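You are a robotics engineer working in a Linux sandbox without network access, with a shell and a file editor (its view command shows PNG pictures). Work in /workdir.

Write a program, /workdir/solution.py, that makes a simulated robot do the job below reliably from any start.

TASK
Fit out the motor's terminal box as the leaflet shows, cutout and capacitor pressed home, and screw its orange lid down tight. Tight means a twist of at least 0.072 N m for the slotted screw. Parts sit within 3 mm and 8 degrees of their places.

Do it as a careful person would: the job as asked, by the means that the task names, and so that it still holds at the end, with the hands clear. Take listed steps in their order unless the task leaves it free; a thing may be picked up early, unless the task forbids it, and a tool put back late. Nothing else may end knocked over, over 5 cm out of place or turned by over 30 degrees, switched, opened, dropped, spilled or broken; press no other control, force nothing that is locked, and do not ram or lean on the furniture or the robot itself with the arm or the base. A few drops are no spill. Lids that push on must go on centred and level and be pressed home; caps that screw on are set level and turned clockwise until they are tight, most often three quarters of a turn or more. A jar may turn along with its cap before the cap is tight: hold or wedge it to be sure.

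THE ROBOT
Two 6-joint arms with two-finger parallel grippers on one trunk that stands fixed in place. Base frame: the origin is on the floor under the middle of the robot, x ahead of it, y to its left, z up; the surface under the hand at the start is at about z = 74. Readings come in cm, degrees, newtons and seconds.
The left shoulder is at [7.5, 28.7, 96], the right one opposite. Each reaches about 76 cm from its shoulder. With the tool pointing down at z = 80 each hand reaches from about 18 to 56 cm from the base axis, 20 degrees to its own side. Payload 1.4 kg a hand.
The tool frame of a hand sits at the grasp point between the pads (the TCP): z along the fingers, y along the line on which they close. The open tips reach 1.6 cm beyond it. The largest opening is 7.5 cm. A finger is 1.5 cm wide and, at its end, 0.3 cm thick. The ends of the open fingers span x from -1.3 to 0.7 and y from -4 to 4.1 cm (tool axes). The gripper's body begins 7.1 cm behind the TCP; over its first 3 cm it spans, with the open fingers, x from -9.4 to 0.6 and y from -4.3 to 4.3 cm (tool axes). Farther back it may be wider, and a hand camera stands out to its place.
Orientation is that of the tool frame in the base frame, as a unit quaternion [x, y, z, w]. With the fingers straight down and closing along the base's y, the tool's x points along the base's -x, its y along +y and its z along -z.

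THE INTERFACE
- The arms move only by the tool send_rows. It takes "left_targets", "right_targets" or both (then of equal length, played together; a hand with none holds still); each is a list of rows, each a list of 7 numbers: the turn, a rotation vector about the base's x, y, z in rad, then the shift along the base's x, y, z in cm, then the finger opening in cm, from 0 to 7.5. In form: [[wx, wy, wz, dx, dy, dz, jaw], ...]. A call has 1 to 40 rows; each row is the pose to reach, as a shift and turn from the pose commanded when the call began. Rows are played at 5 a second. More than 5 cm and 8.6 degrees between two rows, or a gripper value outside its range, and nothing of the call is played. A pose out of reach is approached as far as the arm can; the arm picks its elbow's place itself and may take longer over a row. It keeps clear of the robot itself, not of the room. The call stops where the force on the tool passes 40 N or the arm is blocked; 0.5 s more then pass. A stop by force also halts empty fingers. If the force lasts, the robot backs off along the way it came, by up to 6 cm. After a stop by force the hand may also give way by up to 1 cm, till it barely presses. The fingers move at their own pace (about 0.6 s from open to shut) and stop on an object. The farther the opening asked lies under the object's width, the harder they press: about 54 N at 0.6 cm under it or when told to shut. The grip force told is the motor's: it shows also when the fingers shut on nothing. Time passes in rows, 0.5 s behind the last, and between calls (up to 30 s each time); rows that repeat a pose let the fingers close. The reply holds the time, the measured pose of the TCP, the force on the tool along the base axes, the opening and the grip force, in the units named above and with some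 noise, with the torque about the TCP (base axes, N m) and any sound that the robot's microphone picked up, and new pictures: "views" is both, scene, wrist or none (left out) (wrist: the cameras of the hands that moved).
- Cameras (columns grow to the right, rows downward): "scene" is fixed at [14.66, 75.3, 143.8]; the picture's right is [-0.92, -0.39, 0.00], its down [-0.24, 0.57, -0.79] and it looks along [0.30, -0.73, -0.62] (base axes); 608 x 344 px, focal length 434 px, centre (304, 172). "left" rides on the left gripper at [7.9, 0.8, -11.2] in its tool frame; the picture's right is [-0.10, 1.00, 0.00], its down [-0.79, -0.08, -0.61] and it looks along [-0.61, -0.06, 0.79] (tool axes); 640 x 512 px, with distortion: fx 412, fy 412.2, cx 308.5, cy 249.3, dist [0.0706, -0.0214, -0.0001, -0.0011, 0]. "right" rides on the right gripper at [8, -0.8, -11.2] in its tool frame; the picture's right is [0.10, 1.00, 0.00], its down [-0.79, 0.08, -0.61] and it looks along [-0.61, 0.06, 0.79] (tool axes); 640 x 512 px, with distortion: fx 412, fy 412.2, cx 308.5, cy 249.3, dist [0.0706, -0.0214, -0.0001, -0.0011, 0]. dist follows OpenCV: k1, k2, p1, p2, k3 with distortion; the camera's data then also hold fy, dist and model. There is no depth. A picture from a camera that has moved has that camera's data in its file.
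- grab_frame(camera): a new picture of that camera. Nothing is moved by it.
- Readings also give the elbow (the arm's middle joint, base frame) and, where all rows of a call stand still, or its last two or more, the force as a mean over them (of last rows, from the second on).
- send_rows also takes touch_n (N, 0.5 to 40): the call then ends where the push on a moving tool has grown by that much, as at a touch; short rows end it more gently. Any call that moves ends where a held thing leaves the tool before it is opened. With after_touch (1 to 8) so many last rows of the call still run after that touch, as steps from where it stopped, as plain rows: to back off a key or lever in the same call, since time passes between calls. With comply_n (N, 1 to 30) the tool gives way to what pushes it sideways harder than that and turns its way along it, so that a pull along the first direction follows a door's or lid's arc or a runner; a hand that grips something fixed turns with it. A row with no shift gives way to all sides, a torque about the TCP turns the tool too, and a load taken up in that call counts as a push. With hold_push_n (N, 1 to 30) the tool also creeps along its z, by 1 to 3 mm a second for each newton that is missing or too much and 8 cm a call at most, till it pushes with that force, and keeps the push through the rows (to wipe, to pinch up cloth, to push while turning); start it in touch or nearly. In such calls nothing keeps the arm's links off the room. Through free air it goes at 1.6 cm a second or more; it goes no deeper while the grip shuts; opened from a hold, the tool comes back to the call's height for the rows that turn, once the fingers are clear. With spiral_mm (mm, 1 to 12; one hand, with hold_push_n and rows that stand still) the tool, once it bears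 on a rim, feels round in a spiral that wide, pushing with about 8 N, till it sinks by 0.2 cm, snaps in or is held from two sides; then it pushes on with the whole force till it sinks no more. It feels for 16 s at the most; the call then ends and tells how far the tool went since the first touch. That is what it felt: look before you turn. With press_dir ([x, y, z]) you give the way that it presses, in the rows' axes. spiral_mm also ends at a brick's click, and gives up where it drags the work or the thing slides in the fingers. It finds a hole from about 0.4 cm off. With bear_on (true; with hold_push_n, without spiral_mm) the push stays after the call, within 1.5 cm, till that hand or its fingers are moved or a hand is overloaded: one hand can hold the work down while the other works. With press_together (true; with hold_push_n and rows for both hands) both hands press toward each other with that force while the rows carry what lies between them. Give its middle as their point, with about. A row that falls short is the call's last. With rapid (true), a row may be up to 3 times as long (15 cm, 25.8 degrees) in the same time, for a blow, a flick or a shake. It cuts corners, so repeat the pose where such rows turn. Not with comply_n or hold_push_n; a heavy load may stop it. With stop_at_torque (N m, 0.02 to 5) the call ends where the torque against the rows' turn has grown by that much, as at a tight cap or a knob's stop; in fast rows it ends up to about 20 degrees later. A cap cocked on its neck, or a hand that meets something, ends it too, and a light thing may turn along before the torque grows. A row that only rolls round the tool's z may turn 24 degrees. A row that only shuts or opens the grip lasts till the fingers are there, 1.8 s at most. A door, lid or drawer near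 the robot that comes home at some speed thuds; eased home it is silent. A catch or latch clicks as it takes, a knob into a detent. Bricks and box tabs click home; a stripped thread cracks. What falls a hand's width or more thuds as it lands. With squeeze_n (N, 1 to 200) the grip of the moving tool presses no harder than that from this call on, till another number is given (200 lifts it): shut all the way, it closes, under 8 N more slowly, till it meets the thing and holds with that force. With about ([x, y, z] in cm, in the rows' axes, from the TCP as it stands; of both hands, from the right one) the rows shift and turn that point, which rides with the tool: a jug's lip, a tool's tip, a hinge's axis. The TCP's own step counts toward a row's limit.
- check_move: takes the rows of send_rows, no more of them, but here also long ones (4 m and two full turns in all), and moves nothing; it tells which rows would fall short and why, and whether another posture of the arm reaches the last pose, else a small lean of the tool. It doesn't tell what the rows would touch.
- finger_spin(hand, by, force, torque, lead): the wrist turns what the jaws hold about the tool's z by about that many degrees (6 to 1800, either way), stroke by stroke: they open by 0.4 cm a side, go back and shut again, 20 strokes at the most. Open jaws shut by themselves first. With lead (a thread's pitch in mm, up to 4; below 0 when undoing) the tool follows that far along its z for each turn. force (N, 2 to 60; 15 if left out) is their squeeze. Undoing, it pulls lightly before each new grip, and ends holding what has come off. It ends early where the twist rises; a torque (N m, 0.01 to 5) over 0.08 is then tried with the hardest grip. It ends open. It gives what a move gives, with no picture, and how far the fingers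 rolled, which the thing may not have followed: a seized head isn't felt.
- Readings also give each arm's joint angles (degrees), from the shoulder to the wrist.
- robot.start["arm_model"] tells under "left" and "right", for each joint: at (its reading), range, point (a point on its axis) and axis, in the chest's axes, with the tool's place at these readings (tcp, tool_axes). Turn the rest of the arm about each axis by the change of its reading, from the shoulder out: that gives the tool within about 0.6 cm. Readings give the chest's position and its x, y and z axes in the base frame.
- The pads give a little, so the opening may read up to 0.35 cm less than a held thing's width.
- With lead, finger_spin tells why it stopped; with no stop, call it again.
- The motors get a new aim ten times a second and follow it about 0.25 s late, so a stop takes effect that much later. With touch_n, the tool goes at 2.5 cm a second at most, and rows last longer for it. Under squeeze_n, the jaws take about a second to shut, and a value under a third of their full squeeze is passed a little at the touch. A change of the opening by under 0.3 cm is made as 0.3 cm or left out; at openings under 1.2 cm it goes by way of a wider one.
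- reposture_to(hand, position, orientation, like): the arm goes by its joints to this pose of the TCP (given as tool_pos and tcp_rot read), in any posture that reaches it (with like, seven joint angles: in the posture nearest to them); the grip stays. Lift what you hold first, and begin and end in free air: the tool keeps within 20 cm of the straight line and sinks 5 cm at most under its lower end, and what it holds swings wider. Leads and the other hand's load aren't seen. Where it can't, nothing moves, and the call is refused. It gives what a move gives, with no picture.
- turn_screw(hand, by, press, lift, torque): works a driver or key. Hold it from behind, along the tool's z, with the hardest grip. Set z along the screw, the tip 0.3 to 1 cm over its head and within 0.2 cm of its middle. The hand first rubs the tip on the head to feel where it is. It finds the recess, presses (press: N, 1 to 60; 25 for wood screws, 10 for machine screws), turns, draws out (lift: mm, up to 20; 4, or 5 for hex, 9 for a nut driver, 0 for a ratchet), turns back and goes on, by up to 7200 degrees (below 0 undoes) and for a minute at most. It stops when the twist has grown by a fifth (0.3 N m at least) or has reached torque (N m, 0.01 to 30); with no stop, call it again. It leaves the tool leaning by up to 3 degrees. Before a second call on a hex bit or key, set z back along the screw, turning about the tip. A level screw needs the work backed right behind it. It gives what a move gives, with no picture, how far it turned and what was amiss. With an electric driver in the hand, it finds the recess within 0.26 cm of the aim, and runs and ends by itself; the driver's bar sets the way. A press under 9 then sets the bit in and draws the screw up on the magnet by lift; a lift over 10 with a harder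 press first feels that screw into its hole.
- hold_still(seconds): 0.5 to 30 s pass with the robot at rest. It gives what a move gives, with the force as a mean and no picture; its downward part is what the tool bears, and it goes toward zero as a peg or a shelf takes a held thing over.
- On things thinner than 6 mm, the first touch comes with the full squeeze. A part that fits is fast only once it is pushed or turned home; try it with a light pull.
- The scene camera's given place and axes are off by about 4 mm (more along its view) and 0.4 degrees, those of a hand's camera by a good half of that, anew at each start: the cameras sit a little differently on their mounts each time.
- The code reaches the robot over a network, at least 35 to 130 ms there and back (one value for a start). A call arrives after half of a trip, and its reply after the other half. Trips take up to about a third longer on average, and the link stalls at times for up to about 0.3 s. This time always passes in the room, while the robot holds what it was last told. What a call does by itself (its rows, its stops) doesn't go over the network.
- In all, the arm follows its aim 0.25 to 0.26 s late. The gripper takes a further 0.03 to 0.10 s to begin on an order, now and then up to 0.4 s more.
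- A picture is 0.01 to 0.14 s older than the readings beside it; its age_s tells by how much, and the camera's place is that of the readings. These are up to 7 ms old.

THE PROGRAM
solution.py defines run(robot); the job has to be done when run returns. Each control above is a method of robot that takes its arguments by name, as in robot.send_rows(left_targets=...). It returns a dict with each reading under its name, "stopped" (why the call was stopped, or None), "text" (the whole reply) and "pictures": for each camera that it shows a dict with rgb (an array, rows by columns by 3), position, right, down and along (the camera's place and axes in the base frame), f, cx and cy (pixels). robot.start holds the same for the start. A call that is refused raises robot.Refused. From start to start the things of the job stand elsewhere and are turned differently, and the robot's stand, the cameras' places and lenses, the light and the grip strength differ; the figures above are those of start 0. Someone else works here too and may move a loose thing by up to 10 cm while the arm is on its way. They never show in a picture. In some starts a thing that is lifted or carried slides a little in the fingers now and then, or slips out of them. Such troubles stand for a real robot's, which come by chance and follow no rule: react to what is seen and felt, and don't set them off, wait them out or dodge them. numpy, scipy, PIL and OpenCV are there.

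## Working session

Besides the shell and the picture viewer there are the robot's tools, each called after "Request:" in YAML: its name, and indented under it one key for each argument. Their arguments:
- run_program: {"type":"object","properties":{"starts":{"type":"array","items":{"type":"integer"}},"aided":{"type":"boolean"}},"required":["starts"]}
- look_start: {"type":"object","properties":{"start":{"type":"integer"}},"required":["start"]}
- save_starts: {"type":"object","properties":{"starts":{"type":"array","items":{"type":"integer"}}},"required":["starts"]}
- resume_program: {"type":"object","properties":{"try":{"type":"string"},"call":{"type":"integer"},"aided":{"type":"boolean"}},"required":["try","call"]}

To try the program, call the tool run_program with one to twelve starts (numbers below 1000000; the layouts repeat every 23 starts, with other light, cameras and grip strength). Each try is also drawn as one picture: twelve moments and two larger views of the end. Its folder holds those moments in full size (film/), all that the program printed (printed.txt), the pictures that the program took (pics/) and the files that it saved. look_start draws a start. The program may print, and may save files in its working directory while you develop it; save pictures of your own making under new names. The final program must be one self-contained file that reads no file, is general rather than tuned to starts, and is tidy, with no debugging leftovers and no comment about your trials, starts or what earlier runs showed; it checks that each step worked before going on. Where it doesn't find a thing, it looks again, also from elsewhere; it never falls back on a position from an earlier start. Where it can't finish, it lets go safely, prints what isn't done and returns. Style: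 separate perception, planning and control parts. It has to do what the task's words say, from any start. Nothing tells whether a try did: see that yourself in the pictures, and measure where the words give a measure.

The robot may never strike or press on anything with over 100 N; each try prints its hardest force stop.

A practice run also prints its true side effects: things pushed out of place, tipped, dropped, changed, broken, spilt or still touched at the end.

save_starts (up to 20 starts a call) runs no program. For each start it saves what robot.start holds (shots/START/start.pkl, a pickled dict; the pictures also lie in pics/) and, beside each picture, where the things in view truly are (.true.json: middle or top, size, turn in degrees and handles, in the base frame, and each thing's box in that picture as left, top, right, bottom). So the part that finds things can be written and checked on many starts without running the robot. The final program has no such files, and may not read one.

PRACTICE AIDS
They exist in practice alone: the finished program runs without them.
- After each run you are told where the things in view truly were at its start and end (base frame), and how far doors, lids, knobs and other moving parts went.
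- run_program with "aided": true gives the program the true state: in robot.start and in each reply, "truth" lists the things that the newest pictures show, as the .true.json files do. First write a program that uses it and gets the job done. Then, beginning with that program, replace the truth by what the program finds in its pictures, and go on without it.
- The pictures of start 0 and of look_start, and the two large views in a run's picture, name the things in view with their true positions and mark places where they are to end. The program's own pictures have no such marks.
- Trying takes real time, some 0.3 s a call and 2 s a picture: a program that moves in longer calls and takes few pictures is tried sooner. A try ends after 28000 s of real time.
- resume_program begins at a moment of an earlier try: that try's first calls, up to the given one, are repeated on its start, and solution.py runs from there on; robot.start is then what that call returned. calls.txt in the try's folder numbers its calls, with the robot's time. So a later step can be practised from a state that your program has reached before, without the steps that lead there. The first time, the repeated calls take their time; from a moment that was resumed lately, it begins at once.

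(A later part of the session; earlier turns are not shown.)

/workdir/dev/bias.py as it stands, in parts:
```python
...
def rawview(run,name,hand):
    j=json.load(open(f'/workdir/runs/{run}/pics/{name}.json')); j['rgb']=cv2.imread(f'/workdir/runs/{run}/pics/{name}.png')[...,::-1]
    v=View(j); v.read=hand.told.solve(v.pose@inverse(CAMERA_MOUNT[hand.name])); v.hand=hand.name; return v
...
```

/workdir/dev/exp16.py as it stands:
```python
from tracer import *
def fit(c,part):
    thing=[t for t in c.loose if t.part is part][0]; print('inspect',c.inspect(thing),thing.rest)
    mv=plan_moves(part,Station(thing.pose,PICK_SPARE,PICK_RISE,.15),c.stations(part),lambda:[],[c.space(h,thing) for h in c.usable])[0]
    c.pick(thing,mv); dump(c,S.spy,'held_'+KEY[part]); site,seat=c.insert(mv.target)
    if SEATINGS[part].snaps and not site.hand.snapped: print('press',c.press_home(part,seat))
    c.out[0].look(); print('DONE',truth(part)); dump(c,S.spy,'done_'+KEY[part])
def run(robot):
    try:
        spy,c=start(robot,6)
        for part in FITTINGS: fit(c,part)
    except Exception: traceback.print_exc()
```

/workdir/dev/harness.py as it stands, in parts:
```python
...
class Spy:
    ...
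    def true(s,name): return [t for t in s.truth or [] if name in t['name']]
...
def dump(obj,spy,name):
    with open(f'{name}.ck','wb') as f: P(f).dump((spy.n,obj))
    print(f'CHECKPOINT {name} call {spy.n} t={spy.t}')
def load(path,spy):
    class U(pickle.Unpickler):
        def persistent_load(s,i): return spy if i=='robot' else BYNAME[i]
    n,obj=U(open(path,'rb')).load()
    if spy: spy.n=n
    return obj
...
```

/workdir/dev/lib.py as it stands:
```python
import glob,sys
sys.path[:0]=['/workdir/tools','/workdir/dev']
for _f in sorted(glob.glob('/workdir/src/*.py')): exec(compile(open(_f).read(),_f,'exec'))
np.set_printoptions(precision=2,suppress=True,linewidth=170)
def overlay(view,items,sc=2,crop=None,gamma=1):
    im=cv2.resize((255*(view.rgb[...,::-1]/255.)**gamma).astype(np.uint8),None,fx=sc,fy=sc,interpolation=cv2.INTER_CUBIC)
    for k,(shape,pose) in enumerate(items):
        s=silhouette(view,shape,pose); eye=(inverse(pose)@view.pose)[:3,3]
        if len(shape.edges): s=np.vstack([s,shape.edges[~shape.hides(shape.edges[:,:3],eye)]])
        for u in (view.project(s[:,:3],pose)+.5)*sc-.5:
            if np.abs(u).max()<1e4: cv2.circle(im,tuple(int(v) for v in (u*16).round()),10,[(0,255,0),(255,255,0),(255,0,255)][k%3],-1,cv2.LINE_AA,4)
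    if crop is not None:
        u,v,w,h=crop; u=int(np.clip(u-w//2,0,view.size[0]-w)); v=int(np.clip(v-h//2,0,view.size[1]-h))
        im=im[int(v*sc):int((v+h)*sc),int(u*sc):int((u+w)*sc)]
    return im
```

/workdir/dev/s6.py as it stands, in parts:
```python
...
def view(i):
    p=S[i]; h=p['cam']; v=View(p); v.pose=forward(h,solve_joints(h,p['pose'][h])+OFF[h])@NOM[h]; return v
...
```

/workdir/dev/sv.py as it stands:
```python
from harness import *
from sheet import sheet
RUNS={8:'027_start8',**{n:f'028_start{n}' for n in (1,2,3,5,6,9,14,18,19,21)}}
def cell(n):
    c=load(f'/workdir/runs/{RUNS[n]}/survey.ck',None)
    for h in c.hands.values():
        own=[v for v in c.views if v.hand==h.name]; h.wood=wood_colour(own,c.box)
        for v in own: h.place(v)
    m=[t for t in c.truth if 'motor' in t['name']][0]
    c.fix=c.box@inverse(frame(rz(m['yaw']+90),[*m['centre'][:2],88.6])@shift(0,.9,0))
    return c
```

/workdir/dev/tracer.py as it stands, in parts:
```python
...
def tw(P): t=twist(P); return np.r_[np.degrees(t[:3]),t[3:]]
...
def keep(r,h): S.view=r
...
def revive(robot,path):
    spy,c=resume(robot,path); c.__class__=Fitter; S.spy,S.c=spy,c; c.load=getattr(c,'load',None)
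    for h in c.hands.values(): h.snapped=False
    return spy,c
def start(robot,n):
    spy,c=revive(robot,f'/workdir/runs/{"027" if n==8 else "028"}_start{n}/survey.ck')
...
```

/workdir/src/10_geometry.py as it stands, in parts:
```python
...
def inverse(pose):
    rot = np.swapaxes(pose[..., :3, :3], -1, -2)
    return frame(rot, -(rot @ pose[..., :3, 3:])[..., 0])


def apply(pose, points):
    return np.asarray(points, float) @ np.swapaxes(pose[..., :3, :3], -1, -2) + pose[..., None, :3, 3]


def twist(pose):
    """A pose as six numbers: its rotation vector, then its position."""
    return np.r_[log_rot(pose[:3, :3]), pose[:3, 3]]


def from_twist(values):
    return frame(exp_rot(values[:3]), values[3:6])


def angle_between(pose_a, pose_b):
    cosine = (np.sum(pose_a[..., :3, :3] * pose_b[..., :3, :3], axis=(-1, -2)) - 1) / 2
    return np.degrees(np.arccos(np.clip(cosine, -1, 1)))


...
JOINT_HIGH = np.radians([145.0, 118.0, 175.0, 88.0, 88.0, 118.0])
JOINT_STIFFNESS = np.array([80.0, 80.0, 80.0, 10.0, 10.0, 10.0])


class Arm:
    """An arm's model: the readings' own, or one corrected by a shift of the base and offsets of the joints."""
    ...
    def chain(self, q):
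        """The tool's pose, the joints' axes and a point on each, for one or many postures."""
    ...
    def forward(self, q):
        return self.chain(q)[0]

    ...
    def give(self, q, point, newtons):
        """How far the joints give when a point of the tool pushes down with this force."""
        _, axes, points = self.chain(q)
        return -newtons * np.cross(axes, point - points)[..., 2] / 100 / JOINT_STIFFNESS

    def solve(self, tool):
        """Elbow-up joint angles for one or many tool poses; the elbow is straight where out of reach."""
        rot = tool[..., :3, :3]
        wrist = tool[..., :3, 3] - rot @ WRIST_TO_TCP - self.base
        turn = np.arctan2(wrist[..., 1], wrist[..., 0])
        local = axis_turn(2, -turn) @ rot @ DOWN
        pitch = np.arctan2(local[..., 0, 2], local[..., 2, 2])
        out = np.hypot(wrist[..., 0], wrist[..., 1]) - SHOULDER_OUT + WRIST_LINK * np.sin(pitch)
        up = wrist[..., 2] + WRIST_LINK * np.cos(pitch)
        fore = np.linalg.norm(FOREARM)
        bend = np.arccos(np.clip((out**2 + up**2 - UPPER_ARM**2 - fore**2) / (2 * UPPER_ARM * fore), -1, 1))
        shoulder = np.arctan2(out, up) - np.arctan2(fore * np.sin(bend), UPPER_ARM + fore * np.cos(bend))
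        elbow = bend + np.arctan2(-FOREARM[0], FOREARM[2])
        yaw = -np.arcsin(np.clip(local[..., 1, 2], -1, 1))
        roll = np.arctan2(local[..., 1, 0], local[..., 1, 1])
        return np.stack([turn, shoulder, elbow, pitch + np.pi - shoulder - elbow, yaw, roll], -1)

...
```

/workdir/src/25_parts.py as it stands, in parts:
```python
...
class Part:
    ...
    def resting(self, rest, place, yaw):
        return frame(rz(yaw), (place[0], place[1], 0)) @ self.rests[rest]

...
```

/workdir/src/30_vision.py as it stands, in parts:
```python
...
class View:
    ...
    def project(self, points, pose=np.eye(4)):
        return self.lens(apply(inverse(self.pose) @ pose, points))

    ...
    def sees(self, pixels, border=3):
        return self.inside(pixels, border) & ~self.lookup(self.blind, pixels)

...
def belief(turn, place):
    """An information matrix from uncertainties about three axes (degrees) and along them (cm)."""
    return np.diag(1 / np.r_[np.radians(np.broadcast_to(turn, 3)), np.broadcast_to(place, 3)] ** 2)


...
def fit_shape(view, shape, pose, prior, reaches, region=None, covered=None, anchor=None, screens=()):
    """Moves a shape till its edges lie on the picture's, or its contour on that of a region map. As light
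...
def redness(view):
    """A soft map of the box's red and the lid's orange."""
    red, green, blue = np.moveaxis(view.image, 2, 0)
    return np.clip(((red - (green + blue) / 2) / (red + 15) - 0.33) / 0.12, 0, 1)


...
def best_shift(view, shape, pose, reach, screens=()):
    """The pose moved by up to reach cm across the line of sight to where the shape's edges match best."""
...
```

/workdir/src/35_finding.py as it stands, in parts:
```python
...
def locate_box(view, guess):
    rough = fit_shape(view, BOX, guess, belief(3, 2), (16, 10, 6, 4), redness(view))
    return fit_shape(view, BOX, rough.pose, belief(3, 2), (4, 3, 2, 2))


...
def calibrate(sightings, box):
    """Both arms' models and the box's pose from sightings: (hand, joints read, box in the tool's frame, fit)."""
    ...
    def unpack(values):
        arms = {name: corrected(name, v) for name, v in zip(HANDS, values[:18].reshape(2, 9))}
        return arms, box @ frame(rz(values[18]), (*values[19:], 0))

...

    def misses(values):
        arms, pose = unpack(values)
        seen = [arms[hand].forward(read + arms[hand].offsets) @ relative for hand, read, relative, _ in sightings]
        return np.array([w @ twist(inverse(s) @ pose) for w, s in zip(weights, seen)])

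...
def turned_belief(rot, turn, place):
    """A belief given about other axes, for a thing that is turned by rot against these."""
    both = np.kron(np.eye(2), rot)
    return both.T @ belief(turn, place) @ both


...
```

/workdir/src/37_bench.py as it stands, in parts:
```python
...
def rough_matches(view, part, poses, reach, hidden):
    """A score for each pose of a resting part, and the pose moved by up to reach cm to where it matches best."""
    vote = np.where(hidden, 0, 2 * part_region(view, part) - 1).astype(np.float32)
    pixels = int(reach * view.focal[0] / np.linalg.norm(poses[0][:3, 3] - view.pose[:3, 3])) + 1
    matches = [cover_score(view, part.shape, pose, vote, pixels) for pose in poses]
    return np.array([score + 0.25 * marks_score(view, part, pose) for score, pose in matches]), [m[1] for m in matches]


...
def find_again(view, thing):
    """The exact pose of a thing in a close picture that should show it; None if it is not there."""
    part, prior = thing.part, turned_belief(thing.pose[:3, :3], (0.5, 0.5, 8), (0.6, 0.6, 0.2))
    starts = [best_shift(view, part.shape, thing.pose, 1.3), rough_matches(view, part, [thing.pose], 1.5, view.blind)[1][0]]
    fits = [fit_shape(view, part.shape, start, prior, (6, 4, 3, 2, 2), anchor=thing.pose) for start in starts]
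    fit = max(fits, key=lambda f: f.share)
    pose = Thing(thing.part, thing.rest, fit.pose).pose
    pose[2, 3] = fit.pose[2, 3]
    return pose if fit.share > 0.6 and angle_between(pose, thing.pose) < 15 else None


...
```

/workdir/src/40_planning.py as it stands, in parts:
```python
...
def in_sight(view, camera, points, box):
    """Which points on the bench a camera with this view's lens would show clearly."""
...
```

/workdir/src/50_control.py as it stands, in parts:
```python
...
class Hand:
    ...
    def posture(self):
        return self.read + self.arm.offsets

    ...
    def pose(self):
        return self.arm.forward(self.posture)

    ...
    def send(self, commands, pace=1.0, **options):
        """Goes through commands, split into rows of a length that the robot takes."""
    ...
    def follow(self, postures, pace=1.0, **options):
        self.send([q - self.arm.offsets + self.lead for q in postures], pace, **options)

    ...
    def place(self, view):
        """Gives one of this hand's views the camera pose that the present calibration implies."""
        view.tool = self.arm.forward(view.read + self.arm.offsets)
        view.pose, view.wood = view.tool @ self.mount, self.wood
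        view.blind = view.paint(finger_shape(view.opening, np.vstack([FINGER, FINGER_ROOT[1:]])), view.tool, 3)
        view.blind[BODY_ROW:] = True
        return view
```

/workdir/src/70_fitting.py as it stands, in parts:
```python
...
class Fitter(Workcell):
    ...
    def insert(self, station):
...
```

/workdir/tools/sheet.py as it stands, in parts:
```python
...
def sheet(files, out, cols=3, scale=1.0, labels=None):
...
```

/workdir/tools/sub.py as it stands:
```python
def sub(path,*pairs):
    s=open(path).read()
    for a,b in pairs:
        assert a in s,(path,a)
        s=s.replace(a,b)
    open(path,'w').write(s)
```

```bash
cd /workdir; cat > dev/exp18.py <<'E'
from exp16 import *
def run(robot):
    try:
        spy,c=revive(robot,'/workdir/runs/038_start6/done_cutout.ck')
        for part in FITTINGS[2:]: fit(c,part)
    except Exception: traceback.print_exc()
E
cat > solution.py <<'E'
import sys; sys.path.insert(0,'/workdir/dev')
from exp18 import run
E
cat tools/sheet.py tools/sub.py; cat dev/plantest.py
```

```text
import sys, cv2, numpy as np
def sheet(files, out, cols=3, scale=1.0, labels=None):
    ims=[]
    for i,f in enumerate(files):
        im=cv2.imread(f) if isinstance(f,str) else f.copy()
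        im=cv2.resize(im,None,fx=scale,fy=scale,interpolation=cv2.INTER_AREA if scale<1 else cv2.INTER_CUBIC)
        lab=labels[i] if labels else (f[-32:] if isinstance(f,str) else str(i))
        cv2.putText(im,str(lab),(4,14),0,0.45,(0,0,0),3); cv2.putText(im,str(lab),(4,14),0,0.45,(0,255,255),1)
        ims.append(im)
    h=max(i.shape[0] for i in ims); w=max(i.shape[1] for i in ims)
    rows=(len(ims)+cols-1)//cols
    S=np.zeros((rows*h,cols*w,3),np.uint8)
    for k,im in enumerate(ims):
        r,c=divmod(k,cols); S[r*h:r*h+im.shape[0],c*w:c*w+im.shape[1]]=im
    cv2.imwrite(out,S)
if __name__=='__main__':
    sheet(sys.argv[4:],sys.argv[1],int(sys.argv[2]),float(sys.argv[3]))
def sub(path,*pairs):
    s=open(path).read()
    for a,b in pairs:
        assert a in s,(path,a)
        s=s.replace(a,b)
    open(path,'w').write(s)
from lib import *
import json,time,pickle
def truth_pose(t):
    n=t['name']; c=np.array(t['centre'])
    if 'block' in n: return BLOCK,BLOCK.resting(0,c,t['yaw']+90)
    if 'grommet' in n: return GROMMET,GROMMET.resting(0,c,t['yaw']+90)
    if 'lid' in n: return LID,LID.resting(0,c,t['yaw']+90)
    if 'cutout' in n: return CUTOUT,CUTOUT.resting(0 if t['tilt']<45 else 1,c,t['yaw']+90)
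    if 'capac' in n: return CAPACITOR,CAPACITOR.resting(0,c,t['yaw']+90)@shift(0,.4,0)
    if 'slotted' in n: return SCREW,SCREW.resting(0,c,t['yaw'])@shift(0,0,.55)
def things(s):
    L={}
    for c in ('scene','left','right'):
        for t in json.load(open(f'/workdir/shots/{s}/pics/000_{c}.true.json'))['things']: L[(t['name'],tuple(t['centre']))]=t
    return list(L.values())
if __name__=='__main__':
  for s in eval(sys.argv[1]):
    T=things(s); m=[t for t in T if 'motor' in t['name']][0]
    W=frame(rz(m['yaw']+90),[*m['centre'][:2],88.6])@shift(0,.9,0)
    loose=[truth_pose(t) for t in T if truth_pose(t)]
    fixed=motor_obstacles(W)+[Obstacle(W@shift(x,y-.9,-3.6),(2.5,2.5,11.5),2.5) for x,y in((9.5,24.1),(7.2,-44.6))]+[bounds(W,cuboid(24,40,-25,10,-15,12))]
    order=[BLOCK,CUTOUT,CAPACITOR,GROMMET,LID,SCREW]; loose.sort(key=lambda p:order.index(p[0])); out=[]; t0=time.time(); k=0
    for i,(part,pose) in enumerate(loose):
        obs=fixed+[o for p,q in loose[i+1:] for o in part_obstacles(p,q)]
        spaces=[Space(Arm(h),obs) for h in HANDS]
        touch=-.05 if part is SCREW else .15
        if part is SCREW: goals=[Station(W@frame(pos=HOLES[k]+(0,0,1.0))@g,.5,2.0,0) for g in part.seats]; k+=1
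        else: goals=[Station(W@g,.5,1.0-g[2,3]-part.low[2],.1) for g in part.seats]
        def stops():
            P=np.array([(W@shift(x,y,0))[:3,3] for x in range(-20,15,4) for y in range(-34,30,4)]); P[:,2]=75
            d=spaces[0].distance(P,20); P=P[d>part.radius+4]; d=d[d>part.radius+4]; pick=[]
            while len(pick)<12 and len(P):
                j=np.argmax(np.minimum(d,12)-.3*np.abs(np.min([np.hypot(*(P-ARM_BASE[h])[:,:2].T) for h in HANDS],0)-33)); pick.append(P[j]); keep=np.linalg.norm(P-P[j],axis=1)>8; P,d=P[keep],d[keep]
            return [Station(part.resting(r,p,y),1.2,2.5,touch) for p in pick for y in range(0,360,30) for r in range(len(part.rests) if pose[2,2]<.9 else 1)]
        mv=plan_moves(part,Station(pose,1.2,2.5,touch),goals,stops,spaces)
        if mv is None: out.append(part.name.split()[-1][:5]+':NONE')
        else:
            lean=lambda P:int(np.degrees(np.arccos(-P[2,2]))*(1 if P[2,0]>0 else -1))
            out.append(f"{part.name.split()[-1][:5]}:{''.join(m.hand[0] for m in mv)} {lean(pose@mv[0].tool)}/{lean(mv[-1].target.pose@mv[-1].tool)} w{mv[-1].width:.1f} c{mv[0].cost:.0f}")
        if part is not SCREW: fixed=fixed+part_obstacles(part,W@part.seats[0])
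    print(s,f'{time.time()-t0:.0f}s',' | '.join(out),flush=True)
```

Request:
resume_program:
  try: "038_start6"
  call: 386
  aided: true

```text
start 6: the program ran to its end; ended at 456 s after 10 calls; force stops 0; side effects: none; picture: runs/040_start6/film.png
truly, at the start (base frame, cm): terminal block middle [38.4, -10.6, 74.7], turned -107.0 degrees; cable grommet middle [33.3, 11.4, 74.9], turned -93.0 degrees; hooded box lid middle [54.1, -24.9, 75.7], turned -178.0 degrees; thermal cutout middle [55.4, 27.9, 74.9], turned -138.0 degrees; run capacitor middle [44.4, 15.1, 75.5], turned -148.0 degrees; slotted screw middle [36.4, -24.4, 74.4], turned -72.0 degrees; slotted screw middle [39.7, 1.9, 74.3], turned 167.0 degrees; slotted screw middle [49.9, -37.8, 74.4], turned 154.0 degrees; open pump motor middle [50.5, -5.9, 81.3], turned -90.0 degrees; flat screwdriver middle [60.0, 18.2, 85.3], turned -86.0 degrees; blue wound pole middle [40.1, -50.0, 76.8], turned 0.0 degrees; blue wound pole middle [47.1, -50.0, 76.8], turned 0.0 degrees; cross screwdriver middle [57.7, -50.5, 84.8], turned -107.0 degrees; yellow wound pole middle [40.1, -57.0, 76.8], turned 0.0 degrees
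truly, at the end (base frame, cm): cable grommet middle [33.3, 11.4, 74.9], turned -93.0 degrees; run capacitor middle [44.4, 15.1, 75.5], turned -148.0 degrees; flat screwdriver middle [60.0, 18.2, 85.3], turned -86.0 degrees; open pump motor middle [50.5, -5.9, 81.3], turned -90.0 degrees; leaflet middle [82.0, 5.5, 87.3], turned -102.0 degrees
inspect True 0
 again None
Traceback (most recent call last):
  File "/workdir/dev/exp18.py", line 5, in run
    for part in FITTINGS[2:]: fit(c,part)
                              ~~~^^^^^^^^
  File "/workdir/dev/exp16.py", line 5, in fit
    c.pick(thing,mv); dump(c,S.spy,'held_'+KEY[part]); site,seat=c.insert(mv.target)
    ~~~~~~^^^^^^^^^^
  File "/workdir/dev/tracer.py", line 13, in g
    r=f(*a,**k); fn(r,*a,**k); return r
  File "/workdir/src/70_fitting.py", line 115, in pick
    raise Trouble(f"the {part.name} is no longer where it was")
lib.Trouble: the capacitor is no longer where it was
```

```bash
cd /workdir; ls runs/040_start6 runs/040_start6/pics; python tools/sheet.py tmp/a.jpg 2 0.8 runs/040_start6/*_pre.jpg runs/040_start6/pics/*.png
```

```text
runs/040_start6:
396_pre.jpg
calls.txt
film
film.png
pics
printed.txt
solution.py

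runs/040_start6/pics:
429_right.json
429_right.png
439_right.json
439_right.png
441_right.json
441_right.png
```

View /workdir/tmp/a.jpg

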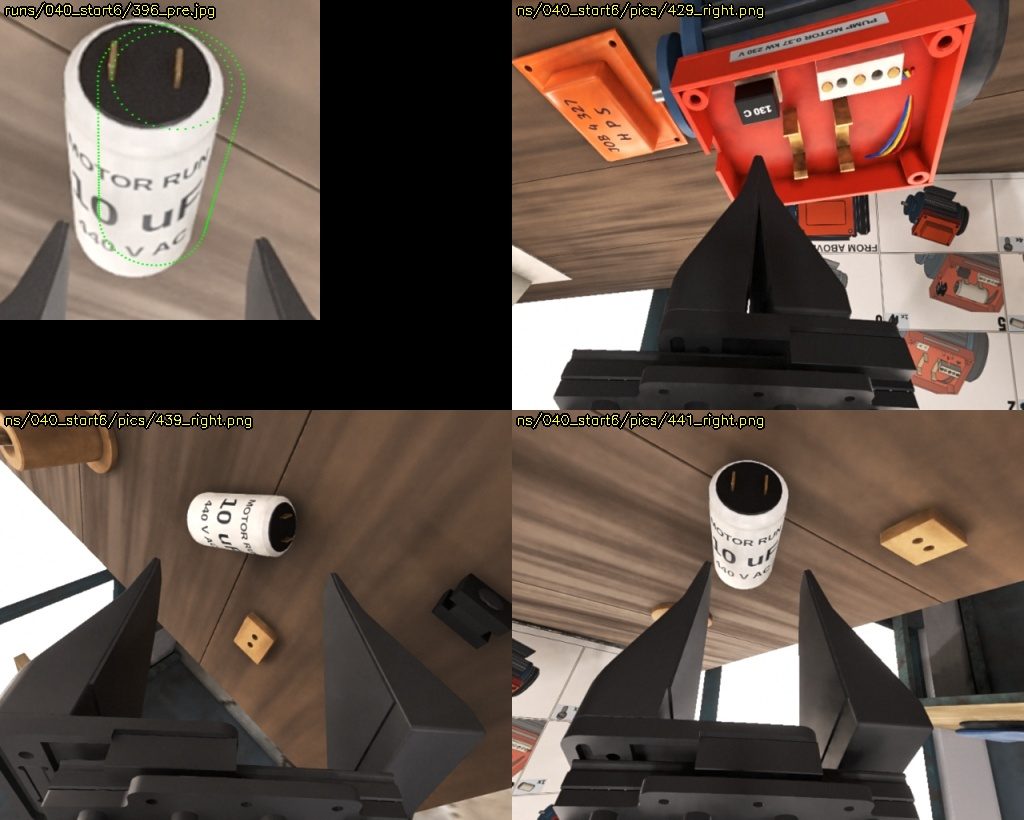

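```bash
cd /workdir; sed -n 1,25p dev/bias.py; cat dev/boxba.py | head -50; python - <<'E'
import json
for c in ('scene','left','right'):
    for t in json.load(open(f'/workdir/shots/6/pics/000_{c}.true.json'))['things']:
        if any(k in t['name'] for k in ('capac','grom','block','cutout')): print(c,{k:v for k,v in t.items() if k!='box'})
E
```

```text
from harness import *
def rawview(run,name,hand):
    j=json.load(open(f'/workdir/runs/{run}/pics/{name}.json')); j['rgb']=cv2.imread(f'/workdir/runs/{run}/pics/{name}.png')[...,::-1]
    v=View(j); v.read=hand.told.solve(v.pose@inverse(CAMERA_MOUNT[hand.name])); v.hand=hand.name; return v
if __name__=='__main__':
    c=load('/workdir/runs/033_start21/near_cutout.ck',None); I=c.I; h=I.h
    for name in ('145_left','152_left'):
        v=rawview('033_start21',name,h); v.opening=1.91; h.place(v)
        P=v.tool@I.g; s=silhouette(v,CUTOUT.shape,P); px,n=pixels_and_normals(v,s,P)
        top=px[(n[:,1]<-.9)]; m=top[len(top)//2].round().astype(int)
        print(name,m); print(v.rgb[m[1]-6:m[1]+7,m[0]-3:m[0]+4].mean(1).T.round())
from bias import *
import sv
P0=dict(a=5.2,b=6.4,wx=.3,wy=.3,H=2.6,hx=4.3,hy=5.5,bz=-.05,br=.6,hr=.26,sx=-3.,sy=-2.7,sz=-1.5,sa=.9,sb=1.1,sh=.5,sr=.2,px=-3.,py=2.2,pz=-1.1,pd=.8,pr=.2,n=.75,nd=1.6,
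  l0=-3.4,l1=3.4,lz0=-1.8,lz1=-.7,cx=.8,c0=1.,c1=1.8,cz=-1.9,tx=1.8,tz=.5,fl=-2.1,ba=5.2,bb=6.4)
def L(a,b,n): 
    a,b=np.array(a,float),np.array(b,float); t=(np.arange(n)[:,None]+.5)/n; return np.c_[a+t*(b-a),np.tile(unit(b-a),(n,1))]
def groups(p):
    globals().update(p); G={}
    def add(k,e): G.setdefault(k,[]).append(e)
    add('rim',L((-a,b,0),(a,b,0),30)); add('in',L((-3.6,b-wy,0),(3.6,b-wy,0),20))
    for s in (-1,1):
        add('rim',L((s*a,-b,0),(s*a,b,0),36)); add('in',L((s*(a-wx),-4.8,0),(s*(a-wx),4.8,0),26))
        add('rim',L((s*1.,-b,0),(s*a,-b,0),12)); add('in',L((s*1.,wy-b,0),(s*3.6,wy-b,0),8))
        add('bot',L((s*ba,-b,-H),(s*ba,b,-H),36)); add('bot',L((-a,s*bb,-H),(a,s*bb,-H),30))
        for t in (-1,1):
            add('post',L((s*a,t*b,-2.2),(s*a,t*b,-.1),7)); add('boss',circle(s*hx,t*hy,bz,br,14)); add('hole',circle(s*hx,t*hy,bz,hr,10))
            add('clip',L((cx+t*tx,s*c0,tz),(cx+t*tx,s*c1,tz),4))
        add('sock',L((sx+s*sa,sy-.9,sz),(sx+s*sa,sy+.9,sz),8)); add('sock',L((sx-.7,sy+s*sb,sz),(sx+.7,sy+s*sb,sz),7))
        add('shole',circle(sx,sy+s*sh,sz,sr,8)); add('peg',circle(px,py+s*pd,pz,pr,8))
        add('notch',L((s*n,-b,-1.3),(s*n,-b,-.2),5))
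        for c in (c0,c1): add('foot',L((cx-1.,s*c,cz),(cx+1.,s*c,cz),6))
    add('notch',L((-.5,-b,-nd),(.5,-b,-nd),4))
    for y in (l0,l1): add('label',L((-a,y,-1.6),(-a,y,-.9),3))
    for z in (lz0,lz1): add('label',L((-a,-3,z),(-a,3,z),16))
    return {k:np.vstack(e) for k,e in G.items()}
def edges(p): G=groups(p); return np.vstack(list(G.values())),np.concatenate([[k]*len(e) for k,e in G.items()])
if __name__=='__main__':
    try: V=pickle.load(open('tmp/boxviews.pkl','rb'))
    except Exception:
        V=[]
        for n_ in sv.RUNS:
            c=sv.cell(n_)
            for v,f in c.sightings.items():
                if f and np.linalg.norm(f.pose[:3,3])<33:
                    w=copy.copy(v); V.append([w,v.pose@f.pose,n_])
        pickle.dump(V,open('tmp/boxviews.pkl','wb'))
    print(len(V)); p=dict(P0); keys=[k for k in p if k not in('a','b','fl')]
    for it,reach in enumerate((3,3,2,2,1.5,1.5,1.5)):
        E,names=edges(p); dE=[(edges({**p,k:p[k]+1e-3})[0]) for k in keys]; A=np.eye(len(keys))/.3**2; B=np.array([P0[k]-p[k] for k in keys])/.3**2; stats={}
        for item in V:
            v,pose=item[:2]; eye=(inverse(pose)@v.pose)[:3,3]; px_,nr=pixels_and_normals(v,E,pose); ok=~BOX.hides(E[:,:3],eye,.06)&v.sees(px_)
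            ok&=~((names=='bot')&(np.where(np.abs(E[:,3])>.5,eye[1]*np.sign(E[:,1])-6.4,eye[0]*np.sign(E[:,0])-5.2)<1.5))
            if ok.sum()<50: continue
            off,st=find_edges(v.image,px_[ok],nr[ok],reach); found=px_[ok]+off[:,None]*nr[ok]; N=nr[ok]; X_=E[ok,:3]; sc=max(.4,reach/4)
            for _ in range(4):
                now=v.project(X_,pose); miss=np.sum((found-now)*N,1); J=np.stack([np.sum((v.project(X_,pose@from_twist(s))-now)*N,1) for s in 1e-3*np.eye(6)],1)*1e3
                w=(st>5)*np.minimum(st/15,1)/(1+(miss/sc)**2); Hh=J.T@(J*w[:,None])+1e-3*np.eye(6); step=np.linalg.solve(Hh,J.T@(w*miss)); pose=pose@from_twist(step)
            item[1]=pose; now=v.project(X_,pose); miss=np.sum((found-now)*N,1)
            K=np.stack([np.sum((v.project(d[ok,:3],pose)-now)*N,1) for d in dE],1)*1e3; C=K.T@(J*w[:,None])
            A+=K.T@(K*w[:,None])-C@np.linalg.solve(Hh,C.T); B+=K.T@(w*miss)
scene {'name': 'terminal block', 'centre': [38.4, -10.6, 74.7], 'size': [3.8, 1.6, 1.5], 'yaw': -107.0, 'tilt': 0, 'foot_top_z': [74.0, 75.5]}
scene {'name': 'cable grommet', 'centre': [33.3, 11.4, 74.9], 'size': [1.4, 2.1, 1.9], 'yaw': -93.0, 'tilt': 0, 'foot_top_z': [74.0, 75.9]}
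scene {'name': 'thermal cutout', 'centre': [55.4, 27.9, 74.9], 'size': [2.0, 1.6, 1.9], 'yaw': -138.0, 'tilt': 0, 'foot_top_z': [74.0, 75.9]}
scene {'name': 'run capacitor', 'centre': [44.4, 15.1, 75.5], 'size': [6.2, 2.9, 2.9], 'yaw': -148.0, 'tilt': 0, 'foot_top_z': [74.0, 76.9]}
left {'name': 'terminal block', 'centre': [38.4, -10.6, 74.7], 'size': [3.8, 1.6, 1.5], 'yaw': -107.0, 'tilt': 0, 'foot_top_z': [74.0, 75.5]}
left {'name': 'cable grommet', 'centre': [33.3, 11.4, 74.9], 'size': [1.4, 2.1, 1.9], 'yaw': -93.0, 'tilt': 0, 'foot_top_z': [74.0, 75.9]}
left {'name': 'thermal cutout', 'centre': [55.4, 27.9, 74.9], 'size': [2.0, 1.6, 1.9], 'yaw': -138.0, 'tilt': 0, 'foot_top_z': [74.0, 75.9]}
left {'name': 'run capacitor', 'centre': [44.4, 15.1, 75.5], 'size': [6.2, 2.9, 2.9], 'yaw': -148.0, 'tilt': 0, 'foot_top_z': [74.0, 76.9]}
right {'name': 'terminal block', 'centre': [38.4, -10.6, 74.7], 'size': [3.8, 1.6, 1.5], 'yaw': -107.0, 'tilt': 0, 'foot_top_z': [74.0, 75.5]}
right {'name': 'cable grommet', 'centre': [33.3, 11.4, 74.9], 'size': [1.4, 2.1, 1.9], 'yaw': -93.0, 'tilt': 0, 'foot_top_z': [74.0, 75.9]}
right {'name': 'thermal cutout', 'centre': [55.4, 27.9, 74.9], 'size': [2.0, 1.6, 1.9], 'yaw': -138.0, 'tilt': 0, 'foot_top_z': [74.0, 75.9]}
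right {'name': 'run capacitor', 'centre': [44.4, 15.1, 75.5], 'size': [6.2, 2.9, 2.9], 'yaw': -148.0, 'tilt': 0, 'foot_top_z': [74.0, 76.9]}
```

```bash
cd /workdir; cat > tmp/t1.py <<'E'
import sys; sys.path.insert(0,'dev')
from bias import *
from tracer import tw
c=load('/workdir/runs/038_start6/done_cutout.ck',None); h=c.hands['right']
th=[t for t in c.loose if t.part is CAPACITOR][0]; print(tw(th.pose))
ims=[]
for name,op in (('439_right',7.5),('441_right',4.1)):
    v=rawview('040_start6',name,h); v.opening=op; h.place(v); part=CAPACITOR
    prior = turned_belief(th.pose[:3, :3], (0.5, 0.5, 8), (0.6, 0.6, 0.2))
    starts = [best_shift(v, part.shape, th.pose, 1.3), rough_matches(v, part, [th.pose], 1.5, v.blind)[1][0]]
    for s in starts:
        f=fit_shape(v, part.shape, s, prior, (6, 4, 3, 2, 2), anchor=th.pose); print(name,tw(s),tw(f.pose),f.share,f.count)
        ims.append(overlay(v,[(part.shape,s),(part.shape,f.pose)],2,(*v.project(th.pose[None,:3,3])[0],240,240),.8))
    f=fit_shape(v, part.shape, f.pose, belief(10,3), (8,6, 4, 3, 2, 2)); print('free',tw(f.pose),f.share)
from sheet import sheet; sheet(ims,'tmp/a.jpg',2)
E
python tmp/t1.py
```

```text
[  0.     0.   -59.03  44.8   15.2   75.45]
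439_right [  0.     0.   -59.03  44.95  15.45  75.72] [  1.01  -0.6  -58.88  44.64  15.04  76.3 ] 0.8 168
439_right [  0.     0.   -59.03  45.31  15.81  75.45] [ -0.03  -0.01 -58.22  45.2   15.54  75.7 ] 0.5142857142857142 108
free [ -1.52   0.18 -57.88  44.56  14.94  76.5 ] 0.780952380952381
441_right [  0.     0.   -59.03  45.18  15.15  75.86] [  0.8   -0.45 -58.68  44.87  14.99  76.13] 0.7251184834123223 153
441_right [  0.     0.   -59.03  45.72  15.52  75.45] [  0.82  -0.44 -58.47  45.01  15.13  76.01] 0.5781990521327014 122
free [  0.9   -0.48 -58.67  44.85  14.98  76.15] 0.7582938388625592
```

View /workdir/tmp/a.jpg

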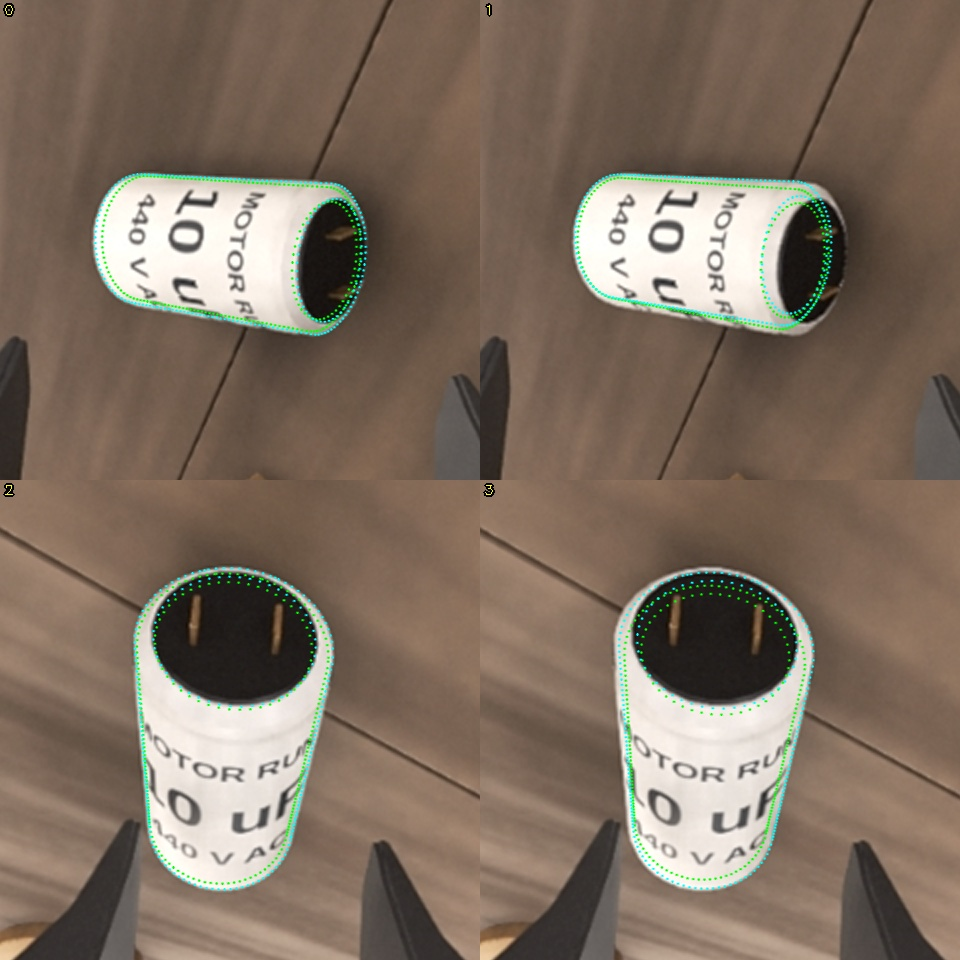

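```bash
cd /workdir; cat dev/errfit2.py | head -60; cat dev/sv.py
```

```text
from lib import *
import pickle
exec(open('/workdir/dev/errfit.py').read().split('for s,d in D')[0].split('from scipy.optimize import least_squares')[1])
for s,d in D.items():
  st=pickle.load(open(f'/workdir/shots/{s}/start.pkl','rb'))
  for h in HANDS:
    O=[o for o in d['obs'] if o[0]==h and o[5]>0.75]
    if len(O)<8: continue
    Q=[solve_joints(h,o[1]) for o in O]; Z=[inverse(o[2])@o[3] for o in O]; Q=[solve_joints(h,o[2]@inverse(CAMERA_MOUNT[h])) for o in O]
    def err(p,i):
        B=shift(*p[6:9])@forward(h,Q[i]+p[:6])@CAMERA_MOUNT[h]@from_twist(p[9:15])@Z[i]
        return twist(inverse(B)@d['W'])
    sig=np.r_[[.05]*6,[3]*3,[.003]*3,[.2]*3]
    Wt=[np.linalg.cholesky(np.linalg.inv(np.linalg.inv(o[4])*4+np.diag(np.r_[[.003]*3,[.05]*3]**2))).T for o in O]
    res=lambda p:np.r_[np.concatenate([Wt[i]@err(p,i) for i in range(len(O))]),p/sig]
    p=least_squares(res,np.zeros(15),x_scale=sig,loss='soft_l1',f_scale=2).x
    E=np.array([err(p,i) for i in range(len(O))])
    q0=solve_joints(h,frame(Rotation.from_quat(st[h+'_tcp_rot']).as_matrix(),st[h+'_tool_pos']))
    qq=solve_joints(h,frame(DOWN,ARM_BASE[h]+(30,0,-10)))
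    print(s,h,len(O),np.degrees(E[:,:3]).std(0),E[:,3:].std(0),'off',np.degrees(p[:6]),'base',p[6:9],'tcp err at start',(forward(h,q0+p[:6])-forward(h,q0))[:3,3],'ahead',(forward(h,qq+p[:6])-forward(h,qq))[:3,3])
from harness import *
from sheet import sheet
RUNS={8:'027_start8',**{n:f'028_start{n}' for n in (1,2,3,5,6,9,14,18,19,21)}}
def cell(n):
    c=load(f'/workdir/runs/{RUNS[n]}/survey.ck',None)
    for h in c.hands.values():
        own=[v for v in c.views if v.hand==h.name]; h.wood=wood_colour(own,c.box)
        for v in own: h.place(v)
    m=[t for t in c.truth if 'motor' in t['name']][0]
    c.fix=c.box@inverse(frame(rz(m['yaw']+90),[*m['centre'][:2],88.6])@shift(0,.9,0))
    return c
```

```bash
cd /workdir; cat > dev/sag.py <<'E'
from harness import *
import sv
try: D=pickle.load(open('tmp/sag.pkl','rb'))
except Exception:
    D={}
    for n in sv.RUNS:
        c=sv.cell(n); W=inverse(c.fix)@c.box; rows=[]
        for v in c.views:
            px=v.project(BOX.points,c.box)
            if v.sees(px).mean()<.5 or apply(inverse(v.pose),[c.box[:3,3]])[0,2]<5: continue
            f=locate_box(v,c.box)
            if f.share>.7 and f.count>130: rows.append((v.hand,v.read,c.hands[v.hand].mount@inverse(v.pose)@f.pose,f.information,f.share))
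        D[n]=(W,rows,{k:h.mount for k,h in c.hands.items()})
    pickle.dump(D,open('tmp/sag.pkl','wb'))
floor=np.diag(np.r_[[0.002]*3,[0.04]*3]**2)
def torques(name,q):
    tool,ax,pt=Arm(name).chain(q); com=apply(tool,[(-3.5,0,-11)])[0]
    t=lambda p:-np.cross(ax,p-pt)[:,2]/100
    return t(com),t(pt[2])*(np.arange(6)<2),t(pt[3])*(np.arange(6)<3)
def feats(name,q):
    a,b,c=torques(name,q); F=[]
    for j in range(1,6): F.append(np.eye(6)[j]*a[j])
    F.append(np.eye(6)[1]*b[1]); F.append(np.eye(6)[2]*c[2])
    for j in (3,4,5): F.append(np.eye(6)[j]*np.tanh(a[j]/.005)*.1)
    return np.array(F)
G=[]
for n,(W,rows,_) in D.items():
    for h in HANDS:
        R=[r for r in rows if r[0]==h]
        if len(R)>=4: G.append((n,h,W,R,[np.linalg.cholesky(np.linalg.inv(4*np.linalg.inv(r[3])+floor)).T for r in R],[feats(h,r[1]) for r in R]))
print([(g[0],g[1][0],len(g[3])) for g in G])
sig=np.r_[np.radians([1,1,1,3,3,3]),1.5,1.5,1.5,[.002]*3,[.05]*3]
def err(g,p,k):
    n,h,W,R,Wt,F=g
    return np.array([twist(inverse(Arm(h,p[6:9]).forward(r[1]+p[:6]+k@f)@from_twist(p[9:])@r[2])@W) for r,f in zip(R,F)])
def solve(use):
    nk=len(G[0][5][0]); k=np.zeros(nk); P=[np.zeros(15) for g in G]
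    for it in range(7):
        A=np.eye(nk)/.2**2; B=-k/.2**2; keep=[]
        for g,p in zip(G,P):
            w=np.array(g[4]); f=lambda p,k:np.einsum('nij,nj->ni',w,err(g,p,k)); e=f(p,k)
            tr=1/np.sqrt(1+(np.linalg.norm(e,axis=1,keepdims=True)/5)**2) if it>1 else np.ones((len(e),1))
            Jp=np.stack([((f(p+d,k)-e)*tr).ravel()/1e-5 for d in 1e-5*np.eye(15)],1); Jk=np.stack([((f(p,k+d)-e)*tr).ravel()/1e-5*u for d,u in zip(1e-5*np.eye(nk),use)],1); e=(e*tr).ravel()
            H=Jp.T@Jp+np.diag(1/sig**2); b=-Jp.T@e-p/sig**2; C=Jp.T@Jk
            A+=Jk.T@Jk-C.T@np.linalg.solve(H,C); B+=-Jk.T@e-C.T@np.linalg.solve(H,b); keep.append((H,b,C))
        dk=np.linalg.solve(A,B); k=k+dk; P=[p+np.linalg.solve(H,b-C@dk) for p,(H,b,C) in zip(P,keep)]
    E=np.vstack([err(g,p,k) for g,p in zip(G,P)]); chi=np.concatenate([np.linalg.norm(np.einsum('nij,nj->ni',np.array(g[4]),err(g,p,k)),axis=1) for g,p in zip(G,P)])
    np.set_printoptions(precision=3); print('k',k,'\n sd',np.sqrt(np.diag(np.linalg.inv(A)))*use,'\n rms',np.degrees(E[:,:3]).std(0),E[:,3:].std(0),'chi',np.median(chi))
    P=np.array(P); print(' off mean',np.degrees(P[:,:6]).mean(0),P[:,6:9].mean(0),'\n off sd',np.degrees(P[:,:6]).std(0),P[:,6:9].std(0)); return k,P
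if __name__=='__main__':
    solve(np.zeros(10)); solve(np.r_[np.ones(5),np.zeros(5)]); solve(np.ones(10))
E
time python dev/sag.py
```

```text
[(8, 'l', 5), (8, 'r', 8), (1, 'l', 5), (1, 'r', 6), (2, 'l', 5), (2, 'r', 5), (3, 'l', 6), (3, 'r', 5), (5, 'l', 6), (5, 'r', 8), (6, 'l', 6), (6, 'r', 6), (9, 'l', 6), (9, 'r', 6), (14, 'l', 5), (14, 'r', 6), (18, 'l', 5), (18, 'r', 7), (19, 'l', 7), (19, 'r', 5), (21, 'l', 7), (21, 'r', 6)]
k [0. 0. 0. 0. 0. 0. 0. 0. 0. 0.] 
 sd [0. 0. 0. 0. 0. 0. 0. 0. 0. 0.] 
 rms [0.326 0.246 0.161] [0.068 0.089 0.086] chi 2.247616305694493
 off mean [-0.127  0.324  0.069  0.636  0.153 -0.235] [ 0.028 -0.022  0.065] 
 off sd [0.584 0.467 0.553 2.308 1.261 2.456] [0.906 0.304 0.486]
k [ 0.026 -0.001  0.06   0.078  0.039  0.     0.     0.     0.     0.   ] 
 sd [0.003 0.009 0.013 0.013 0.075 0.    0.    0.    0.    0.   ] 
 rms [0.327 0.249 0.151] [0.06  0.084 0.081] chi 2.0108690846068455
 off mean [-0.098 -0.539  0.244  0.611  0.146 -0.264] [ 0.126 -0.026  0.017] 
 off sd [0.564 0.321 0.515 2.298 1.255 2.465] [0.914 0.313 0.409]
k [-0.009  0.049  0.03   0.012  0.052  0.041 -0.033  0.008  0.026 -0.001] 
 sd [0.011 0.025 0.025 0.018 0.191 0.012 0.029 0.01  0.004 0.013] 
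 rms [0.33  0.259 0.148] [0.06  0.08  0.082] chi 1.9430201251603523
 off mean [-0.091 -0.148  0.06   0.616  0.145 -0.272] [ 0.175 -0.032 -0.004] 
 off sd [0.559 0.325 0.553 2.317 1.262 2.46 ] [0.918 0.32  0.429]
real	0m27.457s
user	0m27.074s
sys	0m0.429s
```

```bash
cd /workdir; cat > dev/sag2.py <<'E'
from sag import *
import sag
try: L=pickle.load(open('tmp/sag2.pkl','rb'))
except Exception:
    L={}
    for n in sv.RUNS:
        c=sv.cell(n); t=[t for t in c.truth if 'lid' in t['name']]
        if not t: continue
        T=LID.resting(0,t[0]['centre'],t[0]['yaw']+90); rows=[]
        for v in c.views:
            P=c.fix@T; px=v.project(LID.shape.points,P)
            if v.sees(px).mean()<.9 or apply(inverse(v.pose),[P[:3,3]])[0,2]<5 or not in_sight(v,v.pose,apply(P,LID.shape.points),c.box).all(): continue
            f=fit_shape(v,LID.shape,P,belief(3,2),(16,10,6,4),redness(v)); f=fit_shape(v,LID.shape,f.pose,belief(3,2),(4,3,2,2))
            if f.share>.8 and f.count>90: rows.append((v.hand,v.read,c.hands[v.hand].mount@inverse(v.pose)@f.pose@inverse(T)@D[n][0],f.information,f.share,T,tuple(twist(inverse(P)@f.pose))))
        L[n]=rows
    pickle.dump(L,open('tmp/sag2.pkl','wb'))
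for n,rows in L.items():
    for r in rows: print(n,r[0][0],'reach %.0f'%np.linalg.norm((Arm(r[0]).forward(r[1])[:3,3]-ARM_BASE[r[0]])[:2]),np.degrees(r[6][:3]).round(1),np.array(r[6][3:]).round(2),end=' || ')
    print()
E
time python dev/sag2.py
```

```text
[(8, 'l', 5), (8, 'r', 8), (1, 'l', 5), (1, 'r', 6), (2, 'l', 5), (2, 'r', 5), (3, 'l', 6), (3, 'r', 5), (5, 'l', 6), (5, 'r', 8), (6, 'l', 6), (6, 'r', 6), (9, 'l', 6), (9, 'r', 6), (14, 'l', 5), (14, 'r', 6), (18, 'l', 5), (18, 'r', 7), (19, 'l', 7), (19, 'r', 5), (21, 'l', 7), (21, 'r', 6)]
8 r reach 40 [-0.4  1.2  0.5] [-0.54 -0.09 -0.23] || 8 l reach 59 [-0.7 -0.   0.2] [-0.26 -0.77  0.37] || 
1 r reach 32 [1.  0.1 0.4] [-0.23  0.13 -0.11] || 
2 l reach 22 [ 0.4 -1.3 -0.7] [ 0.17  0.23 -0.24] || 

5 r reach 44 [ 0.1 -0.5  0.3] [0.06 0.3  0.38] || 






real	0m2.713s
user	0m2.612s
sys	0m0.288s
```

```bash
cd /workdir; cat > dev/sag3.py <<'E'
from sag import *
import sag
from bias import rawview
def grav(name,q):
    tool,ax,pt=Arm(name).chain(q); com=apply(tool,[(-3.5,0,-11)])[0]; t=lambda p,n:-np.cross(ax,p-pt)[:,2]/100*(np.arange(6)<n)
    return 9.81*(.8*t(com,6)+.85*t((pt[3]+pt[4])/2,4)+1.0*t((pt[2]+pt[3])/2,3)+1.4*t((pt[1]+pt[2])/2,2))
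def feats(name,q):
    t=grav(name,q); big=np.arange(6)<3
    return np.array([t*big/80,t*~big/10,np.tanh(t/.05)*~big*.1,np.tanh(t/.1)*big*.1])
for g in G: g[5][:]=[feats(g[1],r[1]) for r in g[3]]
c=load('/workdir/runs/038_start6/done_cutout.ck',None); h=c.hands['right']; extra=[]
T=CAPACITOR.resting(0,(44.74,15.31),-58)
for name,op in (('439_right',7.5),('441_right',4.1)):
    v=rawview('040_start6',name,h); v.opening=op; h.place(v); s=best_shift(v,CAPACITOR.shape,T,1.3)
    f=fit_shape(v,CAPACITOR.shape,s,belief(1,2),(6,4,3,2,2)); extra.append((6,'right',v.read,inverse(v.tool)@f.pose,T))
for n,rows in pickle.load(open('tmp/sag2.pkl','rb')).items():
    for r in rows: extra.append((n,r[0],r[1],r[2]@inverse(D[n][0])@r[5],r[5]))
for use in ((0,0,0,0),(1,1,0,0),(1,1,1,1)):
    k,P=solve(np.array(use))
    for n,hn,q,rel,T in extra:
        p=[p for g,p in zip(G,P) if g[:2]==(n,hn)][0]
        print((Arm(hn,p[6:9]).forward(q+p[:6]+k@feats(hn,q))@from_twist(p[9:])@rel-T)[:3,3].round(2),end=' ')
    print()
E
time python dev/sag3.py | tail -n +2
```

```text
k [0. 0. 0. 0.] 
 sd [0. 0. 0. 0.] 
 rms [0.326 0.246 0.161] [0.068 0.089 0.086] chi 2.247616305694493
 off mean [-0.127  0.324  0.069  0.636  0.153 -0.235] [ 0.028 -0.022  0.065] 
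 off sd [0.584 0.467 0.553 2.308 1.261 2.456] [0.906 0.304 0.486]
[-0.68 -0.35  0.99] [-0.39 -0.29  0.65] [-0.1   0.06 -0.15] [-0.11 -0.47  0.26] [-0.05 -0.05 -0.14] [-0.   -0.11 -0.18] [ 0.09 -0.27  0.36] 
k [0.061 0.07  0.    0.   ] 
 sd [0.007 0.008 0.    0.   ] 
 rms [0.33  0.245 0.153] [0.06  0.086 0.082] chi 2.0385448717183183
 off mean [-0.094 -0.302 -0.068  0.571  0.139 -0.267] [ 0.104 -0.025  0.01 ] 
 off sd [0.564 0.329 0.541 2.305 1.254 2.467] [0.913 0.313 0.413]
[-0.71 -0.39  0.87] [-0.46 -0.35  0.5 ] [-0.04  0.17 -0.09] [-0.26 -0.34  0.07] [ 0.04 -0.14 -0.1 ] [-0.05 -0.09 -0.17] [-0.01 -0.15  0.32] 
k [ 0.072  0.057  0.017 -0.041] 
 sd [0.008 0.008 0.003 0.028] 
 rms [0.326 0.259 0.152] [0.059 0.08  0.082] chi 2.004673870452951
 off mean [-0.097 -0.314  0.306  0.522  0.142 -0.264] [ 0.167 -0.026  0.003] 
 off sd [0.563 0.304 0.53  2.297 1.26  2.459] [0.909 0.318 0.399]
[-0.67 -0.4   0.88] [-0.43 -0.34  0.51] [-0.1   0.14 -0.09] [-0.07 -0.3   0.13] [ 0.04 -0.09 -0.08] [-0.13 -0.09 -0.2 ] [ 0.   -0.2   0.33] 
real	0m8.870s
user	0m8.956s
sys	0m0.104s
```

```bash
cd /workdir; python - <<'E'
import sys; sys.path.insert(0,'tools')
from sub import sub
sub('src/10_geometry.py',
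('JOINT_STIFFNESS = np.array([80.0, 80.0, 80.0, 10.0, 10.0, 10.0])\n','JOINT_STIFFNESS = np.array([80.0, 80.0, 80.0, 10.0, 10.0, 10.0])\nLINK_WEIGHTS, UNSEEN_GIVE = (14.0, 10.0, 8.5, 8.0), 0.065\n'),
('''    def solve(self, tool):''','''    def error(self, q):
        """The true joint angles less those read: the offsets, and the links' sag under their own weight."""
        tool, _, points = self.chain(q)
        centres = [*(points[1:4] + points[2:5]) / 2, apply(tool, [(-3.5, 0, -11)])[0]]
        sags = [self.give(q, c, w) * (np.arange(6) < n) for c, w, n in zip(centres, LINK_WEIGHTS, (2, 3, 4, 6))]
        return self.offsets + UNSEEN_GIVE * sum(sags)

    def solve(self, tool):'''))
sub('src/35_finding.py',
('''    def misses(values):
        arms, pose = unpack(values)
        seen = [arms[hand].forward(read + arms[hand].offsets) @ relative for hand, read, relative, _ in sightings]
''','''    sagged = [(hand, read + Arm(hand).error(read), relative) for hand, read, relative, _ in sightings]

    def misses(values):
        arms, pose = unpack(values)
        seen = [arms[hand].forward(q + arms[hand].offsets) @ relative for hand, q, relative in sagged]
'''))
sub('src/50_control.py',
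('return self.read + self.arm.offsets','return self.read + self.arm.error(self.read)'),
('self.send([q - self.arm.offsets + self.lead for q in postures]','self.send([q - self.arm.error(q - self.arm.offsets) + self.lead for q in postures]'),
('self.arm.forward(view.read + self.arm.offsets)','self.arm.forward(view.read + self.arm.error(view.read))'))
sub('src/37_bench.py',('(0.5, 0.5, 8), (0.6, 0.6, 0.2))','(0.5, 0.5, 8), (0.6, 0.6, 0.4))'),('fit.share > 0.6 and angle_between(pose','fit.share > 0.55 and angle_between(pose'))
sub('dev/tracer.py',('''    for h in c.hands.values(): h.snapped=False
''','''    for h in c.hands.values(): h.snapped=False
    if not getattr(c,'sag',0): c.sightings={}; c.calibrate(); c.sag=1
'''))
E
grep -n "offsets" src/*.py | grep -v "10_geo"
```

```text
src/35_finding.py:85:        seen = [arms[hand].forward(q + arms[hand].offsets) @ relative for hand, q, relative in sagged]
src/50_control.py:77:        self.send([q - self.arm.error(q - self.arm.offsets) + self.lead for q in postures], pace, **options)
```

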